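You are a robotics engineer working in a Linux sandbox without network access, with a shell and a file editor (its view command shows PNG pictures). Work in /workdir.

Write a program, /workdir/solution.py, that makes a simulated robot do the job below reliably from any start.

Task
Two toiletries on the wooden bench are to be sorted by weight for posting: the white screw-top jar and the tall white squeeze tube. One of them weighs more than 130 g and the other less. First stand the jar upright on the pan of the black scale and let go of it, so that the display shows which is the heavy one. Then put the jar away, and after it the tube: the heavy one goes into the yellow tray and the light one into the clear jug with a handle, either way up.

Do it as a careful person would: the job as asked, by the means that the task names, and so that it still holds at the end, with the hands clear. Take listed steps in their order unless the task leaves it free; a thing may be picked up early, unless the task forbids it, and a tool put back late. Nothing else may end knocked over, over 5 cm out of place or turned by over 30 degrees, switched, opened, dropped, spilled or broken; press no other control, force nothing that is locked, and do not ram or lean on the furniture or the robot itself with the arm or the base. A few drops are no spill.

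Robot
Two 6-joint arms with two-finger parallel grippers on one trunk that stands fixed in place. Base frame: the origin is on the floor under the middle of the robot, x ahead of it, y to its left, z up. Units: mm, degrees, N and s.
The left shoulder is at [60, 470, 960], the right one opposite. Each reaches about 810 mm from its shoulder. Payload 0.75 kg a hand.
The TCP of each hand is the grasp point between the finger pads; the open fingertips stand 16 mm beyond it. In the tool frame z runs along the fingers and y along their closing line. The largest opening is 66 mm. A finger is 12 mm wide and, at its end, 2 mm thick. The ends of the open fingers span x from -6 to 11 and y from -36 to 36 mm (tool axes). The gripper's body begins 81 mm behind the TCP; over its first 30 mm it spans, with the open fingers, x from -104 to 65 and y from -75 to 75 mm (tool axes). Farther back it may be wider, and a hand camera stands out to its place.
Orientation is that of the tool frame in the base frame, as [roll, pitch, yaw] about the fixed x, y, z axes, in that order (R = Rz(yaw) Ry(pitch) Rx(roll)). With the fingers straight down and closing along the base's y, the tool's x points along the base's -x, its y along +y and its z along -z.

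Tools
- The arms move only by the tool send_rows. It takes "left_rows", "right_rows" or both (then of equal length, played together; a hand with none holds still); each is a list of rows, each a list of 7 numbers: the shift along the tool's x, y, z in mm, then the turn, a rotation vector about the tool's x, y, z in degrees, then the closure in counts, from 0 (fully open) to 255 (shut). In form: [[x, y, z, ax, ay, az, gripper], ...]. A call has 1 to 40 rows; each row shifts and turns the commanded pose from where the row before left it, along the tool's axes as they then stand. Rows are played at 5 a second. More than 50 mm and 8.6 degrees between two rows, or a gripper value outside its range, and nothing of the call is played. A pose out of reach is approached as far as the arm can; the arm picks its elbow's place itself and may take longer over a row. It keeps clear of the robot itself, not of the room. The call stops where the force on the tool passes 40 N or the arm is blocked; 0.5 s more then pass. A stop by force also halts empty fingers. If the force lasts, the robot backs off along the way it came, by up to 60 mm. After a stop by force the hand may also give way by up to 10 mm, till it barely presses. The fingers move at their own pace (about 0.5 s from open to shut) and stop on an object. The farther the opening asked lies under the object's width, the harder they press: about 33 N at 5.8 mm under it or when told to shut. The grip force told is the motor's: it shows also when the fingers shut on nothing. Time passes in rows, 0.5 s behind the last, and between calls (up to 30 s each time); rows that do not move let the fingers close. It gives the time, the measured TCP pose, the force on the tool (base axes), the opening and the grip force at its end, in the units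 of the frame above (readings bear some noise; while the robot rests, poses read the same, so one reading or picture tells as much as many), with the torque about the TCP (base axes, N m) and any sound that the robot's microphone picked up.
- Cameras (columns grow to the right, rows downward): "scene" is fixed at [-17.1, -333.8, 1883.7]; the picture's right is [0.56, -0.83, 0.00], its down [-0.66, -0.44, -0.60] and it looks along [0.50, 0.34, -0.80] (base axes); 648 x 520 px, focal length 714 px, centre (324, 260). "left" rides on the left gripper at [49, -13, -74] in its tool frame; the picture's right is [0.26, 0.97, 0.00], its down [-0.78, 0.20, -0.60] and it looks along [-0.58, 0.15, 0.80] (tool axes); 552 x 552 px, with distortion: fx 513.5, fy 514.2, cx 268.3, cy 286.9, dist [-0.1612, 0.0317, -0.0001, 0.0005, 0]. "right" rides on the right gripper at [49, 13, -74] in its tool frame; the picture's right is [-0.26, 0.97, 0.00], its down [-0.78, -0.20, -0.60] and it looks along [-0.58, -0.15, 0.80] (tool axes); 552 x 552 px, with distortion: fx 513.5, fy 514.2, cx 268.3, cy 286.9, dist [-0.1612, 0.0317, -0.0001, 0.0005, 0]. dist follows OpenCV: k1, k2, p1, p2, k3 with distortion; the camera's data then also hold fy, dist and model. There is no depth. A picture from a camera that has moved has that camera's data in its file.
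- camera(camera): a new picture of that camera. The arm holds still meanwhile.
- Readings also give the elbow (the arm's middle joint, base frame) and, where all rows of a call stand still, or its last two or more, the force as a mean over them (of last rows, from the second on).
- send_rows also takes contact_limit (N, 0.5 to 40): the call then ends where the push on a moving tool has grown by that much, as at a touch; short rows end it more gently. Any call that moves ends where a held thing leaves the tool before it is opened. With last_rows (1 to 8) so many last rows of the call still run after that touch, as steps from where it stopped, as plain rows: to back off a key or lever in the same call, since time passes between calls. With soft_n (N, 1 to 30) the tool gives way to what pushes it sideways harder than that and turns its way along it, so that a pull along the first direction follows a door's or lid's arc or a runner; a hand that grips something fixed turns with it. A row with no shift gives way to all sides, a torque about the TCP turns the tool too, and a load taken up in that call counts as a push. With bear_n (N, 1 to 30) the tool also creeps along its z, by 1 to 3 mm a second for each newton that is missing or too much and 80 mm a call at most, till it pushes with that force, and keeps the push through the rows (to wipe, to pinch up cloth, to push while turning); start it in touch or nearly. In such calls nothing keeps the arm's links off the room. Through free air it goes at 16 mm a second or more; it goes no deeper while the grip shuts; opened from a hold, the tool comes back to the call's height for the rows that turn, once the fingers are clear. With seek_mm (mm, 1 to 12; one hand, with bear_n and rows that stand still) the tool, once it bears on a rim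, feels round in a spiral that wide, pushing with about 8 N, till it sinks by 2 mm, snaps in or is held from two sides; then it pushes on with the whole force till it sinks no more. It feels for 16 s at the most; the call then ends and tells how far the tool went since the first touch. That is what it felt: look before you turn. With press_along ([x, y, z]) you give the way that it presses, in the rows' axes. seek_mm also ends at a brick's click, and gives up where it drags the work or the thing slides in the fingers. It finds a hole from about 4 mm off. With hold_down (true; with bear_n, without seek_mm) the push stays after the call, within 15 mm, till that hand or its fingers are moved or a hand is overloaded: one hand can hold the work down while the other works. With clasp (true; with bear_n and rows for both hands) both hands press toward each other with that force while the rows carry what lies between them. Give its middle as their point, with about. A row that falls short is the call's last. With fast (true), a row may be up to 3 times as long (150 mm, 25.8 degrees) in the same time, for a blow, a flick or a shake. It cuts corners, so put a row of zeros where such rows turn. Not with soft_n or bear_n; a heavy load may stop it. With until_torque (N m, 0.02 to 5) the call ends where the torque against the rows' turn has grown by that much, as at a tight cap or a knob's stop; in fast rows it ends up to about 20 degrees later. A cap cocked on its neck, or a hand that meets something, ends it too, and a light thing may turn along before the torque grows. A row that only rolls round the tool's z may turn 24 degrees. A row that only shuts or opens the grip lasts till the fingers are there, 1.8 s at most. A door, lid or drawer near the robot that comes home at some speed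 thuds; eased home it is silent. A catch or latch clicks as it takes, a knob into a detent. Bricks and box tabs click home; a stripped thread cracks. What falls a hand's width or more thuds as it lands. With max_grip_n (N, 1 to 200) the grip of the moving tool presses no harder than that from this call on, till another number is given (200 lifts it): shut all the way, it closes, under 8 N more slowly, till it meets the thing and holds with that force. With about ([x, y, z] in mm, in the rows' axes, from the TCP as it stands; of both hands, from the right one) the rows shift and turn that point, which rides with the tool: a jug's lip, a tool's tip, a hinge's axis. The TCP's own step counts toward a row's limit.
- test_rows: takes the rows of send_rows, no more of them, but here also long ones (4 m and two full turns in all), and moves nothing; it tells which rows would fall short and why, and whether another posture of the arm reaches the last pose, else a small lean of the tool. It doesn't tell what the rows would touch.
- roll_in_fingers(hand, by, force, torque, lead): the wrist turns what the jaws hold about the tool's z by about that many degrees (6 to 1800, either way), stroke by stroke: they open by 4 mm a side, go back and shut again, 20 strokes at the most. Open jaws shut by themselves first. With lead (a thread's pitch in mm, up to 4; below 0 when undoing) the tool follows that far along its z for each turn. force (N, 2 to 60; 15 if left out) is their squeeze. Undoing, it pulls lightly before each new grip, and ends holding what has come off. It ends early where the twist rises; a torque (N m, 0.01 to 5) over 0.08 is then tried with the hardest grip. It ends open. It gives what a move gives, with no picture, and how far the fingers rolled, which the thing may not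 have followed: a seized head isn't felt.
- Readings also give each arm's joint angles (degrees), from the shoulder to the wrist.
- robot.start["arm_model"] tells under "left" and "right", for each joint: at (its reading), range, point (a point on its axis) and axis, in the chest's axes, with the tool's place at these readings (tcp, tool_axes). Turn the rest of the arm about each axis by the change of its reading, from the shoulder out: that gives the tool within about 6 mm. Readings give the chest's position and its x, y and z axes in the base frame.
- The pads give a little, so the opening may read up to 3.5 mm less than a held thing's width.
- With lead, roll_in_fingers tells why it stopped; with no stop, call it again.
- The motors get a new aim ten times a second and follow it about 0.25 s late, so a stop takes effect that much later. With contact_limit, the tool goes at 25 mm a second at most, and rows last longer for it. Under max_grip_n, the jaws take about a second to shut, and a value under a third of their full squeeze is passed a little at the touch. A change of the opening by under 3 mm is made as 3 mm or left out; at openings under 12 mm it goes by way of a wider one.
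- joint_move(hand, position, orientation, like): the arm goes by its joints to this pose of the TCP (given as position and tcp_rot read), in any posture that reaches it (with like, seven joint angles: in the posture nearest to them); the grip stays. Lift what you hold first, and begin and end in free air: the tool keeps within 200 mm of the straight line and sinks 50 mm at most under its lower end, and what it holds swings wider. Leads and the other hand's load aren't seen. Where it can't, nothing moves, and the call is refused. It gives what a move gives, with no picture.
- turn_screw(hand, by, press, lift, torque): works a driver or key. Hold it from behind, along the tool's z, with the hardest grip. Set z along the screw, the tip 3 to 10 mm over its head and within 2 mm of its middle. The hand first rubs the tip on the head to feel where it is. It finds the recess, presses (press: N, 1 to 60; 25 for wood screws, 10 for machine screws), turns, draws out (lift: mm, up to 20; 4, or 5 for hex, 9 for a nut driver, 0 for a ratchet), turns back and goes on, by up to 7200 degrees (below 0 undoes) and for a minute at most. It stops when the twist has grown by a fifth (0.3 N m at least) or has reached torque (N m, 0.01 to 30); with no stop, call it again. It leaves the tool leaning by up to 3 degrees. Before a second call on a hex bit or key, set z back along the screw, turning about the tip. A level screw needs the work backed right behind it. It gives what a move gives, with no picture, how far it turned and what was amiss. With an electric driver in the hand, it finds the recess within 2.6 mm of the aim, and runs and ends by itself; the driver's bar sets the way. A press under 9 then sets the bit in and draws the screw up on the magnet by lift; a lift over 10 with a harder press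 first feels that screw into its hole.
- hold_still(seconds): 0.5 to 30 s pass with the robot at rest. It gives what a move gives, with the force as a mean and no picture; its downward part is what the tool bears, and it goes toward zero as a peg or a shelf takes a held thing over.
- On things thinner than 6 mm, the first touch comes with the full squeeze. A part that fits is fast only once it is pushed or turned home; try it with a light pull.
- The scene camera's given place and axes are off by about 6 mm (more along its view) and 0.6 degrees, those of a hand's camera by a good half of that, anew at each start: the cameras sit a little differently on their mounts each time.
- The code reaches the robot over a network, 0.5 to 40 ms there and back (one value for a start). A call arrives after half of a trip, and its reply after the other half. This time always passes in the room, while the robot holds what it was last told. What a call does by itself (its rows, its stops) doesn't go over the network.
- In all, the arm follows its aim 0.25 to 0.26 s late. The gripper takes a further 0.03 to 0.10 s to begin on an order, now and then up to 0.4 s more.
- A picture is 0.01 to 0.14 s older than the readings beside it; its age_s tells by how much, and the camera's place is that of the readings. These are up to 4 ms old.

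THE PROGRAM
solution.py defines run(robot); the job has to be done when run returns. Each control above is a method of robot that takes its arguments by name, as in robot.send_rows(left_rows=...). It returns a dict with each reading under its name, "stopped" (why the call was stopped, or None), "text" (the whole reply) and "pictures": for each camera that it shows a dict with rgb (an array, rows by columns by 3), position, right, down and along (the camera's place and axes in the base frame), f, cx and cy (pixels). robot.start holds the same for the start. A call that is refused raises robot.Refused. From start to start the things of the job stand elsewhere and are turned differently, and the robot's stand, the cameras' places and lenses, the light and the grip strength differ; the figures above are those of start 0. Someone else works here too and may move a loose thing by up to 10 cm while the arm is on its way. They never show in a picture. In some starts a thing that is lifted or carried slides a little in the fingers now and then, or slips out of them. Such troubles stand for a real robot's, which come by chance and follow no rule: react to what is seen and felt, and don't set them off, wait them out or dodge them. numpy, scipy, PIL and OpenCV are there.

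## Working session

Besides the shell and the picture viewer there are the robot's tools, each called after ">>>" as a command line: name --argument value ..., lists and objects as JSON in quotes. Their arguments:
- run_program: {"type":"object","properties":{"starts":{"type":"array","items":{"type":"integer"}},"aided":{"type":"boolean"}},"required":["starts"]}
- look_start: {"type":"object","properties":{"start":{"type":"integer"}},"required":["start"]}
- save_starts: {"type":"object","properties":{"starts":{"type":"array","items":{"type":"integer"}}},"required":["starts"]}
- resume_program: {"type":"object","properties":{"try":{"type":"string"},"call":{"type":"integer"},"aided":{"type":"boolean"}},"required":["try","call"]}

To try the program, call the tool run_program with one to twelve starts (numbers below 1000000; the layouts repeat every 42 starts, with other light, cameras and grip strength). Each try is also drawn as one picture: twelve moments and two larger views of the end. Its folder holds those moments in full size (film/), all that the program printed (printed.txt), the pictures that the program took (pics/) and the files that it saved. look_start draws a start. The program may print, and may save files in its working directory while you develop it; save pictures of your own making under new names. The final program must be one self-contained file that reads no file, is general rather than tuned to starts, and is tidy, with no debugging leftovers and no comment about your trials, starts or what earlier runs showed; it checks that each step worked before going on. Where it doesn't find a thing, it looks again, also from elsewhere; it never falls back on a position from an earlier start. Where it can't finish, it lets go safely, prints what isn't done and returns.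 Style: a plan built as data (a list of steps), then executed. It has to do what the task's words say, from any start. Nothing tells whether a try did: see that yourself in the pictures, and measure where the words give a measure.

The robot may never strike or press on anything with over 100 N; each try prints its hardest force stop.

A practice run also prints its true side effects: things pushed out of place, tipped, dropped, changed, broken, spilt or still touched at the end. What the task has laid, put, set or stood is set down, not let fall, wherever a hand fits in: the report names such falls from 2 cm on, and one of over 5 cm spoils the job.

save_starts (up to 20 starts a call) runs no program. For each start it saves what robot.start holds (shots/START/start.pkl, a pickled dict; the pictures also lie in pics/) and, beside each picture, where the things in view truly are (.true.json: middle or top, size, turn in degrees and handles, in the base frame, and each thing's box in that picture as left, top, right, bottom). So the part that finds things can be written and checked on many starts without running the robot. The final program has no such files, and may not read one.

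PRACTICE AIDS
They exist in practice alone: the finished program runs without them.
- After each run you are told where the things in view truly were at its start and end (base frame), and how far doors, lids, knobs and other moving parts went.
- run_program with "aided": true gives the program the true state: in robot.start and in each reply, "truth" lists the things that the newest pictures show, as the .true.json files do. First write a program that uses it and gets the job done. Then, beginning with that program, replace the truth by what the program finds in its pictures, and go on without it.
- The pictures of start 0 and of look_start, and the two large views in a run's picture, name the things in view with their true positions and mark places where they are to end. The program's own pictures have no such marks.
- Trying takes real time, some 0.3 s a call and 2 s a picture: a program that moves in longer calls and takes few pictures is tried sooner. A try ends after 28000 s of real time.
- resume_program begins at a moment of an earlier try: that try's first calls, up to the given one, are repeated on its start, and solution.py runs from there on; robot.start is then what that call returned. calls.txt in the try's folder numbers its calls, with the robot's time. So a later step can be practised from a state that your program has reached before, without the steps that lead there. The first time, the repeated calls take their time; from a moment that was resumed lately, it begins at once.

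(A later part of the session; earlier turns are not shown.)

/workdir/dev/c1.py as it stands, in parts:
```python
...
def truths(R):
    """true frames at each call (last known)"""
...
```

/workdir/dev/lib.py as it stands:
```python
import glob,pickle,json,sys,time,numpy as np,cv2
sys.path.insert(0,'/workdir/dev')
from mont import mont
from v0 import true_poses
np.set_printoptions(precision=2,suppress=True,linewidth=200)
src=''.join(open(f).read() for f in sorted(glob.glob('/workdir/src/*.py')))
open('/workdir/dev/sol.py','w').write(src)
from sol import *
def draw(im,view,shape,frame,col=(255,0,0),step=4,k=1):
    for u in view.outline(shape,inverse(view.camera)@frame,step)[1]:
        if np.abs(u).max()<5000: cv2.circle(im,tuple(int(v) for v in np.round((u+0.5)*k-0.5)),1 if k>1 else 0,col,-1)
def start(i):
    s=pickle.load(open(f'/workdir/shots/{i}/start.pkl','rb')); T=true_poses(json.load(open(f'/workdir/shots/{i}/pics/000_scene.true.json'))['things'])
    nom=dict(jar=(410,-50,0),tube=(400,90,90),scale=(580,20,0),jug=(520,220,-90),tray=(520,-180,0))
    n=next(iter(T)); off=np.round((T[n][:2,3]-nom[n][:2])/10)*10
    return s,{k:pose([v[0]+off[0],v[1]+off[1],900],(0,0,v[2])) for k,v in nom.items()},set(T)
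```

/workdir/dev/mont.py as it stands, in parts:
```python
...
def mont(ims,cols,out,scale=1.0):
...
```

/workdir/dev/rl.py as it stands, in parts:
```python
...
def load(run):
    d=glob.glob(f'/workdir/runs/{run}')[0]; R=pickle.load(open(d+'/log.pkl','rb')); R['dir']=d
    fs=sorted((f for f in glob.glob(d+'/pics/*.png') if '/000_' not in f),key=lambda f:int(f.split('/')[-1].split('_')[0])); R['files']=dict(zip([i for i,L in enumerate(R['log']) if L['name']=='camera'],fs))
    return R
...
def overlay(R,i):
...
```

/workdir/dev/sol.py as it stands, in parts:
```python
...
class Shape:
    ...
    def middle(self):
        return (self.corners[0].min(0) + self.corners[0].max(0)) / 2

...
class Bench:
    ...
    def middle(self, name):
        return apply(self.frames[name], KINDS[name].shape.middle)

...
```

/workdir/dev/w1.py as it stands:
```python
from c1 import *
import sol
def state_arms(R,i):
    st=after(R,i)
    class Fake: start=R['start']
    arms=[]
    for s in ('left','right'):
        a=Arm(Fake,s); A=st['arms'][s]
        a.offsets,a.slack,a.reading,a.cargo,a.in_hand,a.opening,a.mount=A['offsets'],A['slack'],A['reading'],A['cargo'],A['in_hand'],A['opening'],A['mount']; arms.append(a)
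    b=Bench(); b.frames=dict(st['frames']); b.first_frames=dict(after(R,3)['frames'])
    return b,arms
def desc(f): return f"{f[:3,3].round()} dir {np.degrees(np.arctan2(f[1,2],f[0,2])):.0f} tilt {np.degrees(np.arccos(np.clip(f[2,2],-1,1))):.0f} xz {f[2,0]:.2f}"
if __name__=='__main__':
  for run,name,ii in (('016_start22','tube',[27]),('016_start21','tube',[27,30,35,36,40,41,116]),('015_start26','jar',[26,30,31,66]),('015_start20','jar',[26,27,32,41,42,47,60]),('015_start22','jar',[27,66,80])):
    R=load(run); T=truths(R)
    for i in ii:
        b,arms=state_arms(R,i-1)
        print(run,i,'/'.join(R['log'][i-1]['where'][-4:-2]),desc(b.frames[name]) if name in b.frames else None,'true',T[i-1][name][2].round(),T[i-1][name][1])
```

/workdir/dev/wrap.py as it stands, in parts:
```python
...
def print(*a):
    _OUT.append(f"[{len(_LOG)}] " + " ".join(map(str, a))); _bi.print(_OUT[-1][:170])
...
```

>>> run_program --starts '[50,51,52,53,54,55]' --aided true

```text
start 50: the program ran to its end; ended at 229 s after 129 calls; force stops 0; side effects: none; picture: runs/020_start50/film.png
truly, at the start (base frame, mm): vitamin jar middle [460.0, -50.0, 951.0], turned 90.0 degrees; dosing scale pan top [648.0, 20.0, 918.0], turned -90.0 degrees; pocket finds tray inside top [570.0, -180.0, 904.0], turned -180.0 degrees; hand cream tube middle [450.0, 90.0, 990.0], turned 90.0 degrees; measuring jug middle [570.0, 198.0, 963.0], turned 90.0 degrees; door key middle [390.0, 460.0, 901.0], turned 130.0 degrees; coin middle [390.0, 520.0, 901.0], turned 90.0 degrees; coat button middle [390.0, 590.0, 902.0], turned 90.0 degrees
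truly, at the end (base frame, mm): vitamin jar middle [593.0, -180.0, 955.0], turned 91.0 degrees; dosing scale pan top [648.0, 20.0, 918.0], turned -90.0 degrees; pocket finds tray inside top [570.0, -180.0, 904.0], turned -180.0 degrees; hand cream tube middle [505.0, 69.0, 925.0], turned 78.0 degrees; measuring jug middle [570.0, 198.0, 963.0], turned 90.0 degrees; coat button middle [390.0, 590.0, 902.0], turned 90.0 degrees; coin middle [390.0, 520.0, 901.0], turned 90.0 degrees; clothes peg middle [378.0, 899.0, 905.0], turned 101.0 degrees; clothes peg jaw middle [388.0, 899.0, 905.0], turned to -0.0 degrees (shut 0.0, open 20.0); door key middle [390.0, 460.0, 901.0], turned 130.0 degrees; clothes peg middle [378.0, 999.0, 905.0], turned 95.0 degrees
truly, parts that move: clothes peg jaw turns from 0 (shut) to 20 (open) degrees: -0 at the start, -0 to -0 on the way, -0 at the end; dosing scale tare button slides from 0 (shut) to 2 (open) mm: -0 at the start, -0 to -0 on the way, -0 at the end; sorting bench far right drawer slides from 0 (shut) to 336 (open) mm: 0 at the start, 0 to 0 on the way, 0 at the end; travel soap case lid turns from 0 (shut) to 120 (open) degrees: -0 at the start, -0 to -0 on the way, -0 at the end; hand vacuum power button slides from 0 (shut) to 2 (open) mm: -0 at the start, -0 to -0 on the way, -0 at the end; mending chest elastic drawer slides from 0 (shut) to 125 (open) mm: 0 at the start, 0 to 0 on the way, 0 at the end; mending chest ribbon drawer slides from 0 (shut) to 125 (open) mm: 0 at the start, 0 to 0 on the way, 0 at the end; ultraviolet steriliser start button slides from 0 (shut) to 3 (open) mm: -0 at the start, -0 to -0 on the way, -0 at the end
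[44] The jar weighs 161 g.
[95] DROP tube [ 426.  103. 1052.]
[99] Setback at 'put the tube away': the tube has slipped out
[118] Setback at 'put the tube away': the left arm stopped in row 6 (left hand): the held thing left the tool; the commanded pose is now the measured one
[124] Setback at 'put the tube away': no hand can get at the tube
[125] Setback at 'put the tube away': no hand can get at the tube
[126] Setback at 'put the tube away': no hand can get at the tube
[127] Setback at 'put the tube away': no hand can get at the tube
[128] Setback at 'put the tube away': no hand can get at the tube
[129] Setback at 'put the tube away': no hand can get at the tube
[129] Not done: put the tube away; see that both are where they belong

start 51: the program ran to its end; ended at 147 s after 107 calls; force stops 0; side effects: none; picture: runs/020_start51/film.png
truly, at the start (base frame, mm): vitamin jar middle [410.0, -50.0, 951.0], turned 90.0 degrees; dosing scale pan top [598.0, 20.0, 918.0], turned -90.0 degrees; pocket finds tray inside top [520.0, -180.0, 904.0], turned -180.0 degrees; hand cream tube middle [400.0, 90.0, 990.0], turned 90.0 degrees; measuring jug middle [520.0, 198.0, 963.0], turned 90.0 degrees; door key middle [340.0, 460.0, 901.0], turned 130.0 degrees; coin middle [340.0, 520.0, 901.0], turned 90.0 degrees; coat button middle [340.0, 590.0, 902.0], turned 90.0 degrees; sorting bench right drawer middle [499.0, 437.0, 781.0], slid to 0.0 (shut 0.0, open 336.0); pocket finds tray middle [520.0, -180.0, 920.0], turned -180.0 degrees; ultraviolet steriliser start button middle [662.0, 390.0, 918.0], slid to -0.0 (shut 0.0, open 3.0); toothbrush middle [564.0, 732.0, 906.0], turned -158.0 degrees
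truly, at the end (base frame, mm): vitamin jar middle [522.0, -179.0, 955.0], turned 74.0 degrees; dosing scale pan top [598.0, 20.0, 918.0], turned -90.0 degrees; pocket finds tray inside top [520.0, -180.0, 904.0], turned -180.0 degrees; hand cream tube middle [519.0, 221.0, 994.0], turned 150.0 degrees; measuring jug middle [520.0, 198.0, 963.0], turned 90.0 degrees
truly, parts that move: sorting bench right drawer slides from 0 (shut) to 336 (open) mm: 0 at the start, 0 to 0 on the way, 0 at the end; ultraviolet steriliser start button slides from 0 (shut) to 3 (open) mm: -0 at the start, -0 to -0 on the way, -0 at the end; dosing scale tare button slides from 0 (shut) to 2 (open) mm: -0 at the start, -0 to -0 on the way, -0 at the end; sorting bench far right drawer slides from 0 (shut) to 336 (open) mm: 0 at the start, 0 to 0 on the way, 0 at the end; travel soap case lid turns from 0 (shut) to 120 (open) degrees: -0 at the start, -0 to -0 on the way, -0 at the end; hand vacuum power button slides from 0 (shut) to 2 (open) mm: -0 at the start, -0 to -0 on the way, -0 at the end; mending chest ribbon drawer slides from 0 (shut) to 125 (open) mm: 0 at the start, 0 to 0 on the way, 0 at the end; mending chest elastic drawer slides from 0 (shut) to 125 (open) mm: 0 at the start, 0 to 0 on the way, 0 at the end
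[43] The jar weighs 161 g.
[96] DROP tube [ 517.  205. 1058.]
[100] Setback at 'put the tube away': the tube has slipped out
[107] Done: the jar is in the tray, the tube is in the jug

start 52: the program ran to its end; ended at 171 s after 117 calls; force stops 0; side effects: none; picture: runs/020_start52/film.png
truly, at the start (base frame, mm): vitamin jar middle [410.0, -50.0, 951.0], turned 90.0 degrees; dosing scale pan top [598.0, 20.0, 918.0], turned -90.0 degrees; pocket finds tray inside top [520.0, -180.0, 904.0], turned -180.0 degrees; hand cream tube middle [400.0, 90.0, 990.0], turned 90.0 degrees; measuring jug middle [520.0, 198.0, 963.0], turned 90.0 degrees; door key middle [340.0, 460.0, 901.0], turned 130.0 degrees; coin middle [340.0, 520.0, 901.0], turned 90.0 degrees; coat button middle [340.0, 590.0, 902.0], turned 90.0 degrees; sorting bench right drawer middle [499.0, 437.0, 781.0], slid to 0.0 (shut 0.0, open 336.0); ultraviolet steriliser start button middle [662.0, 390.0, 918.0], slid to -0.0 (shut 0.0, open 3.0); pocket finds tray middle [520.0, -180.0, 920.0], turned -180.0 degrees; toothbrush middle [564.0, 732.0, 906.0], turned -158.0 degrees
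truly, at the end (base frame, mm): vitamin jar middle [524.0, -179.0, 955.0], turned 76.0 degrees; dosing scale pan top [598.0, 20.0, 918.0], turned -90.0 degrees; pocket finds tray inside top [520.0, -180.0, 904.0], turned 180.0 degrees; hand cream tube middle [399.0, 286.0, 910.0], turned -159.0 degrees; measuring jug middle [520.0, 198.0, 963.0], turned 90.0 degrees; coat button middle [340.0, 590.0, 902.0], turned 90.0 degrees; coin middle [340.0, 520.0, 901.0], turned 90.0 degrees; clothes peg middle [328.0, 899.0, 905.0], turned 101.0 degrees; door key middle [340.0, 460.0, 901.0], turned 130.0 degrees; clothes peg jaw middle [338.0, 999.0, 905.0], turned to -0.0 degrees (shut 0.0, open 20.0)
truly, parts that move: sorting bench right drawer slides from 0 (shut) to 336 (open) mm: 0 at the start, 0 to 0 on the way, 0 at the end; ultraviolet steriliser start button slides from 0 (shut) to 3 (open) mm: -0 at the start, -0 to -0 on the way, -0 at the end; clothes peg jaw turns from 0 (shut) to 20 (open) degrees: -0 at the start, -0 to -0 on the way, -0 at the end; dosing scale tare button slides from 0 (shut) to 2 (open) mm: -0 at the start, -0 to -0 on the way, -0 at the end; sorting bench far right drawer slides from 0 (shut) to 336 (open) mm: 0 at the start, 0 to 0 on the way, 0 at the end; travel soap case lid turns from 0 (shut) to 120 (open) degrees: -0 at the start, -0 to -0 on the way, -0 at the end; hand vacuum power button slides from 0 (shut) to 2 (open) mm: -0 at the start, -0 to -0 on the way, -0 at the end; mending chest elastic drawer slides from 0 (shut) to 125 (open) mm: 0 at the start, 0 to 0 on the way, 0 at the end
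[43] The jar weighs 161 g.
[98] DROP tube [ 479.  196. 1067.]
[102] Setback at 'put the tube away': the tube has slipped out
[110] Setback at 'put the tube away': no hand can get at the tube
[112] Setback at 'put the tube away': no hand can get at the tube
[113] Setback at 'put the tube away': no hand can get at the tube
[114] Setback at 'put the tube away': no hand can get at the tube
[115] Setback at 'put the tube away': no hand can get at the tube
[116] Setback at 'put the tube away': no hand can get at the tube
[117] Setback at 'put the tube away': no hand can get at the tube
[117] Not done: put the tube away; see that both are where they belong

start 53: the program ran to its end; ended at 222 s after 145 calls; force stops 0; side effects: none; picture: runs/020_start53/film.png
truly, at the start (base frame, mm): vitamin jar middle [410.0, 0.0, 951.0], turned 90.0 degrees; dosing scale pan top [598.0, 70.0, 918.0], turned -90.0 degrees; pocket finds tray inside top [520.0, -130.0, 904.0], turned -180.0 degrees; hand cream tube middle [400.0, 140.0, 990.0], turned 90.0 degrees; measuring jug middle [520.0, 248.0, 963.0], turned 90.0 degrees; vitamin jar lid middle [410.0, 0.0, 998.0], turned 90.0 degrees; dosing scale tare button middle [494.0, 15.0, 919.0], slid to -0.0 (shut 0.0, open 2.0); dosing scale middle [580.0, 70.0, 909.0], turned -90.0 degrees; door key middle [340.0, 510.0, 901.0], turned 130.0 degrees
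truly, at the end (base frame, mm): vitamin jar middle [522.0, -128.0, 955.0], turned 119.0 degrees; dosing scale pan top [598.0, 70.0, 918.0], turned -90.0 degrees; hand cream tube middle [528.0, 269.0, 985.0], turned -94.0 degrees; measuring jug middle [520.0, 248.0, 963.0], turned 90.0 degrees; coat button middle [340.0, 640.0, 902.0], turned 90.0 degrees; coin middle [340.0, 570.0, 901.0], turned 90.0 degrees; door key middle [340.0, 510.0, 901.0], turned 130.0 degrees; clothes peg middle [328.0, 949.0, 905.0], turned 101.0 degrees; clothes peg jaw middle [338.0, 949.0, 905.0], turned to -0.0 degrees (shut 0.0, open 20.0)
truly, parts that move: dosing scale tare button slides from 0 (shut) to 2 (open) mm: -0 at the start, -0 to -0 on the way, -0 at the end; clothes peg jaw turns from 0 (shut) to 20 (open) degrees: -0 at the start, -0 to -0 on the way, -0 at the end; sorting bench far right drawer slides from 0 (shut) to 336 (open) mm: 0 at the start, 0 to 0 on the way, 0 at the end; travel soap case lid turns from 0 (shut) to 120 (open) degrees: -0 at the start, -0 to -0 on the way, -0 at the end; mending chest ribbon drawer slides from 0 (shut) to 125 (open) mm: 0 at the start, 0 to 0 on the way, 0 at the end; mending chest elastic drawer slides from 0 (shut) to 125 (open) mm: 0 at the start, 0 to 0 on the way, 0 at the end; mending chest thimbles drawer slides from 0 (shut) to 125 (open) mm: 0 at the start, 0 to 0 on the way, 0 at the end; mending chest pegs drawer slides from 0 (shut) to 125 (open) mm: 0 at the start, 0 to 0 on the way, 0 at the end
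[44] The jar weighs 161 g.
[95] DROP tube [ 389.  151. 1068.]
[99] Setback at 'put the tube away': the tube has slipped out
[145] Done: the jar is in the tray, the tube is in the jug

start 54: the program ran to its end; ended at 218 s after 148 calls; force stops 0; side effects: none; picture: runs/020_start54/film.png
truly, at the start (base frame, mm): vitamin jar middle [460.0, -50.0, 951.0], turned 90.0 degrees; dosing scale pan top [648.0, 20.0, 918.0], turned -90.0 degrees; pocket finds tray inside top [570.0, -180.0, 904.0], turned -180.0 degrees; hand cream tube middle [450.0, 90.0, 990.0], turned 90.0 degrees; measuring jug middle [570.0, 198.0, 963.0], turned 90.0 degrees; door key middle [390.0, 460.0, 901.0], turned 130.0 degrees; coin middle [390.0, 520.0, 901.0], turned 90.0 degrees; coat button middle [390.0, 590.0, 902.0], turned 90.0 degrees
truly, at the end (base frame, mm): vitamin jar middle [568.0, -178.0, 955.0], turned 177.0 degrees; dosing scale pan top [648.0, 20.0, 918.0], turned -90.0 degrees; pocket finds tray inside top [570.0, -180.0, 904.0], turned 180.0 degrees; hand cream tube middle [572.0, 221.0, 994.0], turned 149.0 degrees; measuring jug middle [570.0, 198.0, 963.0], turned 90.0 degrees; coat button middle [390.0, 590.0, 902.0], turned 90.0 degrees; coin middle [390.0, 520.0, 901.0], turned 90.0 degrees; clothes peg middle [378.0, 899.0, 905.0], turned 101.0 degrees; door key middle [390.0, 460.0, 901.0], turned 130.0 degrees
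truly, parts that move: dosing scale tare button slides from 0 (shut) to 2 (open) mm: -0 at the start, -0 to -0 on the way, -0 at the end; sorting bench far right drawer slides from 0 (shut) to 336 (open) mm: 0 at the start, 0 to 0 on the way, 0 at the end; travel soap case lid turns from 0 (shut) to 120 (open) degrees: -0 at the start, -0 to -0 on the way, -0 at the end; mending chest elastic drawer slides from 0 (shut) to 125 (open) mm: 0 at the start, 0 to 0 on the way, 0 at the end; hand vacuum power button slides from 0 (shut) to 2 (open) mm: -0 at the start, -0 to -0 on the way, -0 at the end; mending chest ribbon drawer slides from 0 (shut) to 125 (open) mm: 0 at the start, 0 to 0 on the way, 0 at the end; clothes peg jaw turns from 0 (shut) to 20 (open) degrees: -0 at the start, -0 to -0 on the way, -0 at the end; sorting bench right drawer slides from 0 (shut) to 336 (open) mm: 0 at the start, 0 to 0 on the way, 0 at the end
[45] The jar weighs 161 g.
[99] DROP tube [ 513.  162. 1067.]
[103] Setback at 'put the tube away': the tube has slipped out
[148] Done: the jar is in the tray, the tube is in the jug

start 55: the program ran to its end; ended at 203 s after 135 calls; force stops 0; side effects: none; picture: runs/020_start55/film.png
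truly, at the start (base frame, mm): vitamin jar middle [460.0, 0.0, 951.0], turned 90.0 degrees; dosing scale pan top [648.0, 70.0, 918.0], turned -90.0 degrees; pocket finds tray inside top [570.0, -130.0, 904.0], turned -180.0 degrees; hand cream tube middle [450.0, 140.0, 990.0], turned 90.0 degrees; measuring jug middle [570.0, 248.0, 963.0], turned 90.0 degrees; door key middle [390.0, 510.0, 901.0], turned 130.0 degrees; coin middle [390.0, 570.0, 901.0], turned 90.0 degrees; coat button middle [390.0, 640.0, 902.0], turned 90.0 degrees
truly, at the end (base frame, mm): vitamin jar middle [593.0, -131.0, 955.0], turned 92.0 degrees; dosing scale pan top [648.0, 70.0, 918.0], turned -90.0 degrees; pocket finds tray inside top [570.0, -130.0, 904.0], turned -180.0 degrees; hand cream tube middle [567.0, 264.0, 994.0], turned 173.0 degrees; measuring jug middle [571.0, 249.0, 963.0], turned 90.0 degrees
truly, parts that move: dosing scale tare button slides from 0 (shut) to 2 (open) mm: -0 at the start, -0 to -0 on the way, -0 at the end; sorting bench far right drawer slides from 0 (shut) to 336 (open) mm: 0 at the start, 0 to 0 on the way, 0 at the end; travel soap case lid turns from 0 (shut) to 120 (open) degrees: -0 at the start, -0 to -0 on the way, -0 at the end; mending chest ribbon drawer slides from 0 (shut) to 125 (open) mm: 0 at the start, 0 to 0 on the way, 0 at the end; mending chest elastic drawer slides from 0 (shut) to 125 (open) mm: 0 at the start, 0 to 0 on the way, 0 at the end; hand vacuum power button slides from 0 (shut) to 2 (open) mm: -0 at the start, -0 to -0 on the way, -0 at the end; mending chest spare soap drawer slides from 0 (shut) to 125 (open) mm: 0 at the start, 0 to 0 on the way, 0 at the end; mending chest pegs drawer slides from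 0 (shut) to 125 (open) mm: 0 at the start, 0 to 0 on the way, 0 at the end
[45] The jar weighs 161 g.
[107] Setback at 'put the tube away': the tube slid in the fingers
[124] DROP tube [ 559.  272. 1068.]
[128] Setback at 'put the tube away': the tube has slipped out
[135] Done: the jar is in the tray, the tube is in the jug
```

```bash
cd /workdir/dev && python3 rl.py 020_start50 b 103 125 | cut -c1-150; python3 rl.py 020_start52 b 104 113 | cut -c1-150; cat > w3.py <<'P'
from w1 import *
ims=[]
for run,ii in (('020_start50',(106,116,125)),('020_start52',(107,110,113))):
    R=load(run); T=truths(R)
    for i in ii:
        while R['log'][i-1]['name']!='camera': i-=1
        b,arms=state_arms(R,i-1); print(run,i,desc(b.frames['tube']),b.middle('tube').round(),T[i-1]['tube'][2].round(),T[i-1]['tube'][1])
        ims.append(overlay(R,i-1))
mont(ims,3,'/workdir/dev/m1.png',0.7)
P
python3 w3.py
```

```text
103 l park/travel/_slipping/follow 20 t178 [ 156  696 1151] F14 w65.9 
104 scene  
105 l pick/travel/_slipping/follow 40 t189 [ 442  149 1147] F21 w65.9 
106 l pick/travel/_slipping/follow 9 t192 [ 429   84 1013] F6 w65.9 
107 scene  
108 left [ 427.   85. 1015.] 
109 l pick/go_straight/_slipping/follow 5 t194 [450  78 973] F16 w65.9 
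110 l pick/go_straight/_slipping/follow 1 t194 [455  80 976] F18 w65.9 
111 left [454.  78. 974.] 
112 l pick/go_straight/_slipping/follow 6 t196 [485  79 938] F17 w65.9 
113 left [484.  76. 937.] 
114 l pick/grip_and_lift/grip/set_opening 2 t198 [487  77 938] F13 w29.7 
115 l grip_and_lift/go_straight/_slipping/follow 4 t200 [488  77 975] F8 w29.7 
116 scene  
117 left [485.  75. 974.] 
118 l set_down/travel/_slipping/follow 40 t203 [ 471  100 1075] F11 w0.0 stopped in row 6 (left hand): the held thing left the tool; the commanded pos
119 l release/set_opening 2 t204 [ 471  100 1075] F10 w25.9 
120 l withdraw/go_straight/_slipping/follow 8 t206 [ 410  108 1171] F7 w25.9 
121 l release/withdraw/set_opening 2 t208 [ 410  108 1171] F13 w65.9 
122 l park/travel/_slipping/follow 40 t216 [ 185  705 1143] F14 w65.9 
123 l park/travel/_slipping/follow 3 t218 [ 160  704 1141] F13 w65.9 
124 scene  
125 scene  
104 l withdraw/go_straight/_slipping/follow 9 t145 [ 451  268 1268] F9 w25.9 
105 l release/withdraw/set_opening 2 t146 [ 449  268 1271] F6 w66.1 
106 l park/travel/_slipping/follow 18 t150 [ 150  703 1150] F15 w66.1 
107 scene  
108 l pick/travel/_slipping/follow 14 t156 [ 227  345 1064] F12 w66.1 
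109 scene  
110 left [ 228.  348. 1061.] 
111 l park/travel/_slipping/follow 14 t161 [ 151  704 1156] F15 w66.1 
112 scene  
113 scene  
020_start50 104 [464.  81. 933.] dir -9 tilt 94 xz 0.04 [563.  65. 926.] [557.  61. 928.] 94Traceback (most recent call last):
  File "/workdir/dev/w3.py", line 7, in <module>
    b,arms=state_arms(R,i-1); print(run,i,desc(b.frames['tube']),b.middle('tube').round(),T[i-1]['tube'][2].round(),T[i-1]['tube'][1])
                                               ~~~~~~~~^^^^^^^^
KeyError: 'tube'
```

View /workdir/dev/m1.png

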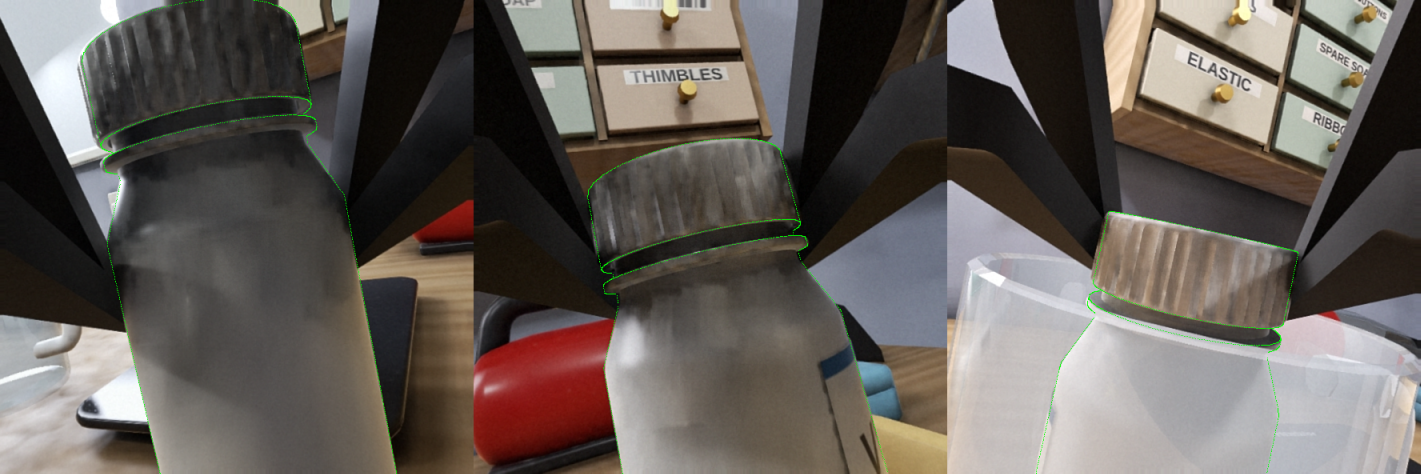

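```bash
cd /workdir/dev && cat > w3.py <<'P'
from w1 import *
ims=[]
for run,ii in (('020_start50',(113,117,125)),('020_start52',(107,110,113))):
    R=load(run); T=truths(R)
    for i in ii:
        b,arms=state_arms(R,i-1)
        if 'tube' in b.frames: print(run,i,desc(b.frames['tube']),b.middle('tube').round(),T[i-1]['tube'][2].round(),T[i-1]['tube'][1])
        ims.append(overlay(R,i-1))
mont(ims,3,'/workdir/dev/m1.png',0.7)
P
python3 w3.py
```

```text
020_start50 113 [463.  81. 933.] dir -9 tilt 94 xz 0.04 [562.  65. 926.] [557.  61. 928.] 94
020_start50 125 [594.  70. 918.] dir 170 tilt 95 xz 0.10 [495.  87. 908.] [505.  69. 925.] 83
020_start52 107 [430. 213. 914.] dir 110 tilt 93 xz -0.03 [397. 307. 908.] [399. 286. 910.] 94
020_start52 110 [431. 211. 914.] dir 110 tilt 93 xz -0.13 [396. 305. 908.] [399. 286. 910.] 94
020_start52 113 [431. 211. 914.] dir 110 tilt 93 xz -0.13 [396. 305. 908.] [399. 286. 910.] 94
```

View /workdir/dev/m1.png

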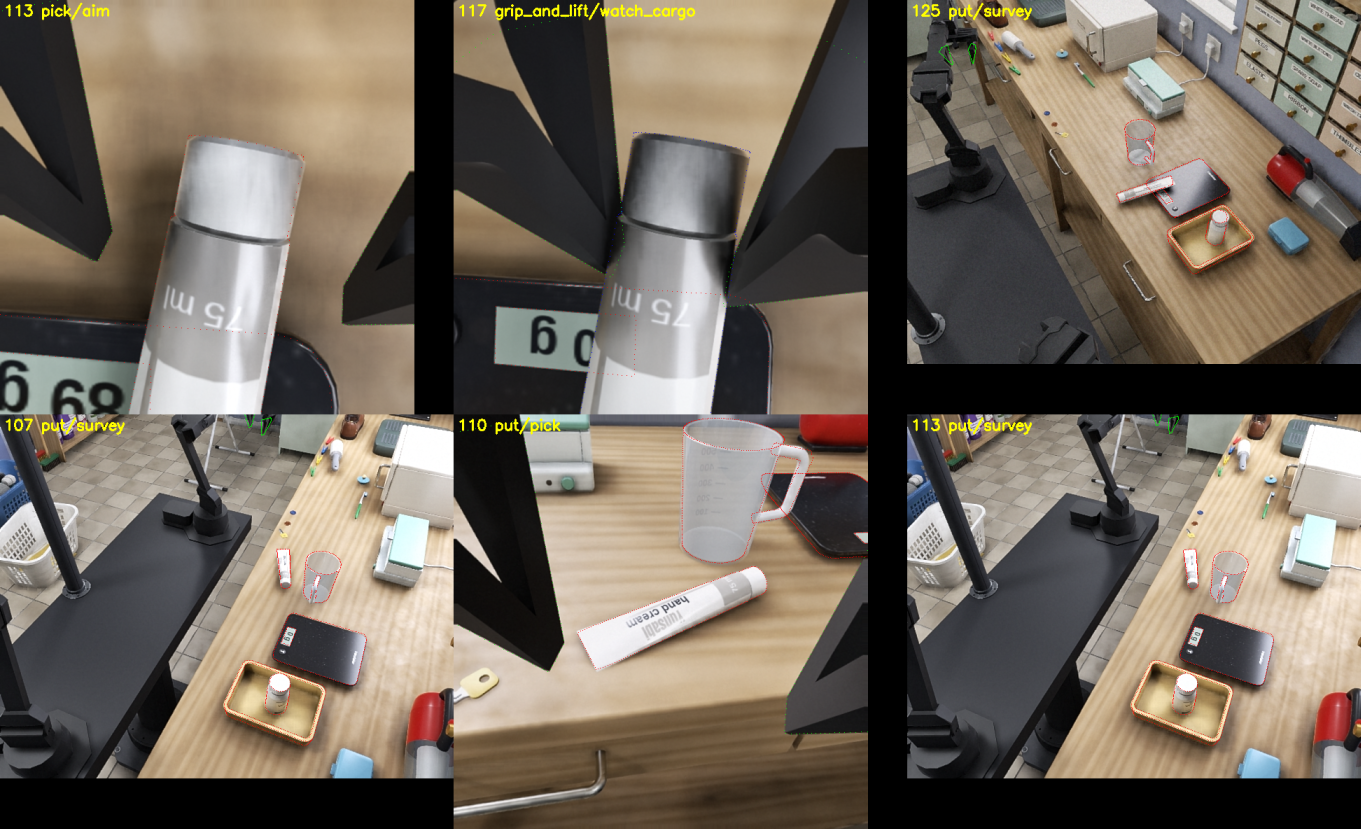

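```bash
cd /workdir && cat dev/build.sh && wc -l src/*.py && cat src/10_head.py src/20_shapes.py
```

```text
#!/bin/bash
cd /workdir
if [ "$1" = final ]; then cat src/*.py > solution.py
else cat src/*.py dev/wrap.py > solution.py
 if [ -n "$1" ]; then python3 - "$1" <<'P'
import sys
s=open('/workdir/solution.py').read(); open('/workdir/solution.py','w').write(s.replace('#EXTRA',open(sys.argv[1]).read()))
P
 fi
fi
python3 -c "import ast;ast.parse(open('/workdir/solution.py').read())" && wc -l solution.py
  100 src/10_head.py
  150 src/20_shapes.py
  222 src/30_view.py
  255 src/40_bench.py
  110 src/45_display.py
  228 src/50_arm.py
  224 src/60_plan.py
  461 src/70_job.py
 1750 total
"""Weigh the jar on the scale, then sort the jar and the tube into the tray and the jug.

Things are found by fitting their outlines to edges in the pictures. The scene camera
sets the frame in which they are kept; each hand camera tells how far its hand truly
is from its readings. Poses are 4 x 4 matrices, lengths mm and angles degrees.
"""
from dataclasses import dataclass, field
from functools import cached_property, lru_cache
from itertools import islice, product
from typing import Callable

import cv2
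import numpy as np
from scipy.ndimage import distance_transform_edt
from scipy.spatial.transform import Rotation

LIMIT_G = 130
BENCH_Z = 900.0
BENCH_AREA = ((280, -620), (840, 620))
SHOULDERS = {"left": np.array([60.0, 470, 960]), "right": np.array([60.0, -470, 960])}


class Setback(Exception):
    """Something did not go as planned; the step may be tried again."""


# ---------------------------------------------------------------- geometry

def rotation(vector):
    return cv2.Rodrigues(np.radians(np.asarray(vector, float)))[0]


def rotation_vector(matrix):
    return Rotation.from_matrix(matrix[:3, :3]).as_rotvec(degrees=True)


def pose(at=(0, 0, 0), turn=(0, 0, 0)):
    """Pose from a position and a rotation vector or matrix."""
    result = np.eye(4)
    result[:3, :3] = turn if np.ndim(turn) == 2 else rotation(turn)
    result[:3, 3] = at
    return result


def inverse(frame):
    return pose(-frame[:3, :3].T @ frame[:3, 3], frame[:3, :3].T)


def apply(frame, points):
    """Points moved by a pose, or by each pose of a stack."""
    offset = frame[..., :3, 3] if frame.ndim == 2 else frame[..., None, :3, 3]
    return np.asarray(points) @ np.swapaxes(frame[..., :3, :3], -1, -2) + offset


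def nudged(frame, shift=(0, 0, 0), turn=(0, 0, 0)):
    """The pose shifted, and turned about its own origin, in the outer frame's axes."""
    return pose(frame[:3, 3] + shift, rotation(turn) @ frame[:3, :3])


def raised(frame, height):
    return nudged(frame, (0, 0, height))


def distance(first, second):
    return float(np.linalg.norm(first[:3, 3] - second[:3, 3]))


def miss(hand, goal):
    """Distance from the goal, counting most along the line on which the fingers close."""
    return float(np.linalg.norm(apply(inverse(goal), hand[:3, 3]) * (0.6, 1, 0.6)))


def difference(first, second):
    """The shift and the turn that nudge the first pose onto the second."""
    return np.r_[second[:3, 3] - first[:3, 3], rotation_vector(second @ inverse(first))]


def between(first, second, step_mm, step_deg):
    """Evenly spaced poses after the first, up to and including the second."""
    shift, turn = np.split(difference(first, second), 2)
    count = int(max(np.linalg.norm(shift) / step_mm, np.linalg.norm(turn) / step_deg)) + 1
    return [nudged(first, shift * k / count, turn * k / count) for k in range(1, count + 1)]


def grid(low, high, step):
    axes = [np.arange(a, b + step / 2, step) for a, b in zip(low, high)]
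    return np.stack(np.meshgrid(*axes), -1).reshape(-1, len(axes))


def walk(loop, step):
    """Evenly spaced points on a closed polygon, and its direction at each."""
    legs = np.roll(loop, -1, 0) - loop
    lengths = np.linalg.norm(legs, axis=1)
    starts = np.r_[0, np.cumsum(lengths)]
    marks = np.arange(step / 2, starts[-1], step)
    leg = np.searchsorted(starts, marks, side="right") - 1
    directions = legs[leg] / lengths[leg, None]
    return loop[leg] + directions * (marks - starts[leg])[:, None], directions


# ---------------------------------------------------------------- shapes

def ring(z, half_x, half_y=None):
    angles = np.linspace(0, 2 * np.pi, 32, endpoint=False)
    return np.column_stack([half_x * np.cos(angles), (half_y or half_x) * np.sin(angles),
                            np.full(len(angles), z)])


def plate(z, length, width, corner=0, x=0):
    """A level rectangle with rounded corners."""
    return np.array([(x + sx * (length / 2 - corner) + corner * np.cos(angle),
                      sy * (width / 2 - corner) + corner * np.sin(angle), z)
                     for k, (sx, sy) in enumerate([(1, 1), (-1, 1), (-1, -1), (1, -1)])
                     for angle in np.linspace(k, k + 1, 5 if corner else 1) * np.pi / 2])


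def rod(start, end, radius):
    axes = np.linalg.svd([np.subtract(end, start)])[2]
    loop = ring(0, radius)[::4, :2] @ axes[1:]
    return [loop + start, loop + end]


def wall_marks(radius, bands, ribs):
    """Points and directions of the bands round a wall and the ribs along it, at these heights."""
    return np.vstack([np.hstack(walk(ring(z, radius), 4)) for z in bands]
                     + [[(*point, 0, 0, 1) for point in ring(z, radius)] for z in ribs])


@dataclass(eq=False)
class Shape:
    """Convex parts, each lofted through its loops.

    `lines` show from above; `marks` lie on a wall round the z axis and show on its near side.
    """
    parts: list
    lines: list = field(default_factory=list)
    marks: np.ndarray = field(default_factory=lambda: np.zeros((0, 6)))
    hollow: bool = False
    grain: float = 4

    @cached_property
    def corners(self):
        return [np.vstack(part) for part in self.parts]

    @cached_property
    def middle(self):
        return (self.corners[0].min(0) + self.corners[0].max(0)) / 2

    @cached_property
    def skin(self):
        """Points all over the surface."""
        points = []
        for part in self.parts:
            bottom, top = (0.02 * loop + 0.98 * loop.mean(0) for loop in (part[0], part[-1]))
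            loops = [bottom, *part] if self.hollow else [bottom, *part, top]
            for low, high in zip(loops, loops[1:]):
                count = int(np.linalg.norm(high - low, axis=1).max() / self.grain) + 2
                points += [walk(low + share * (high - low), self.grain)[0]
                           for share in np.linspace(0, 1, count)]
        return np.vstack(points + self.corners)

    @cached_property
    def distances(self):
        """Distances to the surface on a 3 mm grid, and the grid's corner."""
        corner = self.skin.min(0) - 75
        is_air = np.ones(np.ceil((self.skin.max(0) + 75 - corner) / 3).astype(int), bool)
        is_air[tuple(np.round((self.skin - corner) / 3).astype(int).T)] = False
        return np.minimum(distance_transform_edt(is_air, 3), 70).astype(np.float32), corner

    def gaps(self, points):
        """Distance of each point from the surface, 70 mm at the most."""
        distances, corner = self.distances
        cells = ((points - (corner - 1.5)) / 3).astype(np.int32)
        return distances.take(np.ravel_multi_index(np.moveaxis(cells, -1, 0), distances.shape, "clip"))


@dataclass(eq=False)
class Kind:
    """A thing of the job, with its origin under its foot.

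    `front` is the bonus for a pose that faces the robot, where the picture leaves it in doubt.
    """
    shape: Shape
    colour: str
    yaws: tuple
    search_step: float
    floor: float = 0
    floor_size: tuple = (0, 0)
    front: float = 0
    lying: np.ndarray = None
    upended: np.ndarray = None
    close_up: Shape = None

    @cached_property
    def height(self):
        return self.shape.skin[:, 2].max()


JUG_HANDLE = [(46, 0, 110), (86.5, 0, 102.5), (78, 0, 39), (42, 0, 33)]
DISPLAY_X, PAN_X = -86, 18

KINDS = {
    "scale": Kind(
        Shape([[plate(0, 199, 154, 15), plate(11, 215, 166, 15), plate(17.5, 215, 166, 15)]],
              [plate(17.5, 24.5, 60.5, x=DISPLAY_X)]),
        "black", tuple(range(0, 180, 10)), 8, floor=18, floor_size=(215, 166), front=0.045),
    "tray": Kind(
        Shape([[plate(0, 197, 133, 10), plate(38.5, 208.5, 149, 18)]],
              [plate(38.5, 208.5, 149, 18), plate(38.5, 193.5, 135, 11)], hollow=True),
        "yellow", tuple(range(0, 180, 10)), 8, floor=4, floor_size=(186, 126)),
    "jug": Kind(
        Shape([[ring(0, 38), ring(124.3, 48.3)],
               *(rod(a, b, 5.5) for a, b in zip(JUG_HANDLE, JUG_HANDLE[1:]))],
              [ring(124.3, 48.2)], hollow=True),
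        "white", (0, 90, 180, 270), 5, floor=5, floor_size=(70, 70)),
    "jar": Kind(
        Shape([[ring(0, 22), ring(4, 25.2), ring(68.5, 25.2), ring(83, 19.7)],
               [ring(84.5, 22.6), ring(104.5, 22.6)]], [ring(104.5, 22.6)]),
        "white", (0,), 4, lying=pose((-50, 0, 25), (0, 90, 0)),
        close_up=Shape([[ring(0, 22), ring(4, 25.2), ring(69.5, 25.2), ring(81, 20)],
                        [ring(81, 20), ring(88.8, 20)], [ring(84, 22.4), ring(85.5, 22.4)],
                        [ring(88.8, 22.3), ring(104.9, 22.3)]],
                       [ring(104.9, 22.3)], wall_marks(22.3, (85.5, 88.8), (94, 100)))),
    "tube": Kind(
        Shape([[ring(21, 15.4), ring(55, 16.6, 14), ring(90, 17.8, 10.9), ring(140, 19.8, 5.8),
                ring(168, 20.8, 1.6), ring(179.5, 20, 0.8)], [ring(0, 14.6), ring(19.5, 14.6)]]),
        "white", (0, 45, 90, 135), 4,
        lying=pose((-85, 0, 17), (0, 95, 0)) @ pose(turn=(0, 0, 90)),
        upended=pose((0, 0, 180), (180, 0, 0))),
}

FINGER = [np.array([(-1.6, 0, 16), (8.65, 0, 16), (8.15, 2.35, 16), (-3, 1, 16)]),
          np.array([(-21.1, 5.2, -40), (17, 0, -40), (20, 24.95, -40), (-8.2, 21, -40)])]
FINGER_ROOT = [FINGER[1], plate(-81, 50, 40) + (0, 22, 0)]
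CAMERA_FACE = np.array([(60, 36, -52), (60, -36, -52), (26, -36, -78), (26, 36, -78)], float)
ARM_RADIUS = 45
PALM = Shape([[plate(-81, 169, 150, x=-19.5), plate(-125, 169, 150, x=-19.5)],
              [CAMERA_FACE, CAMERA_FACE + (14, 0, -20)],
              rod((0, 0, -125), (0, 0, -200), ARM_RADIUS)], grain=18)
FULL_OPENING = 66


@lru_cache(maxsize=None)
def fingers(opening, roots=True):
    """Both fingers in the tool frame, at an opening in mm."""
    parts = (FINGER, FINGER_ROOT) if roots else (FINGER,)
    return Shape([[(loop + (0, opening / 2, 0)) * (1, side, 1) for loop in part]
                  for side in (1, -1) for part in parts], grain=9)
```

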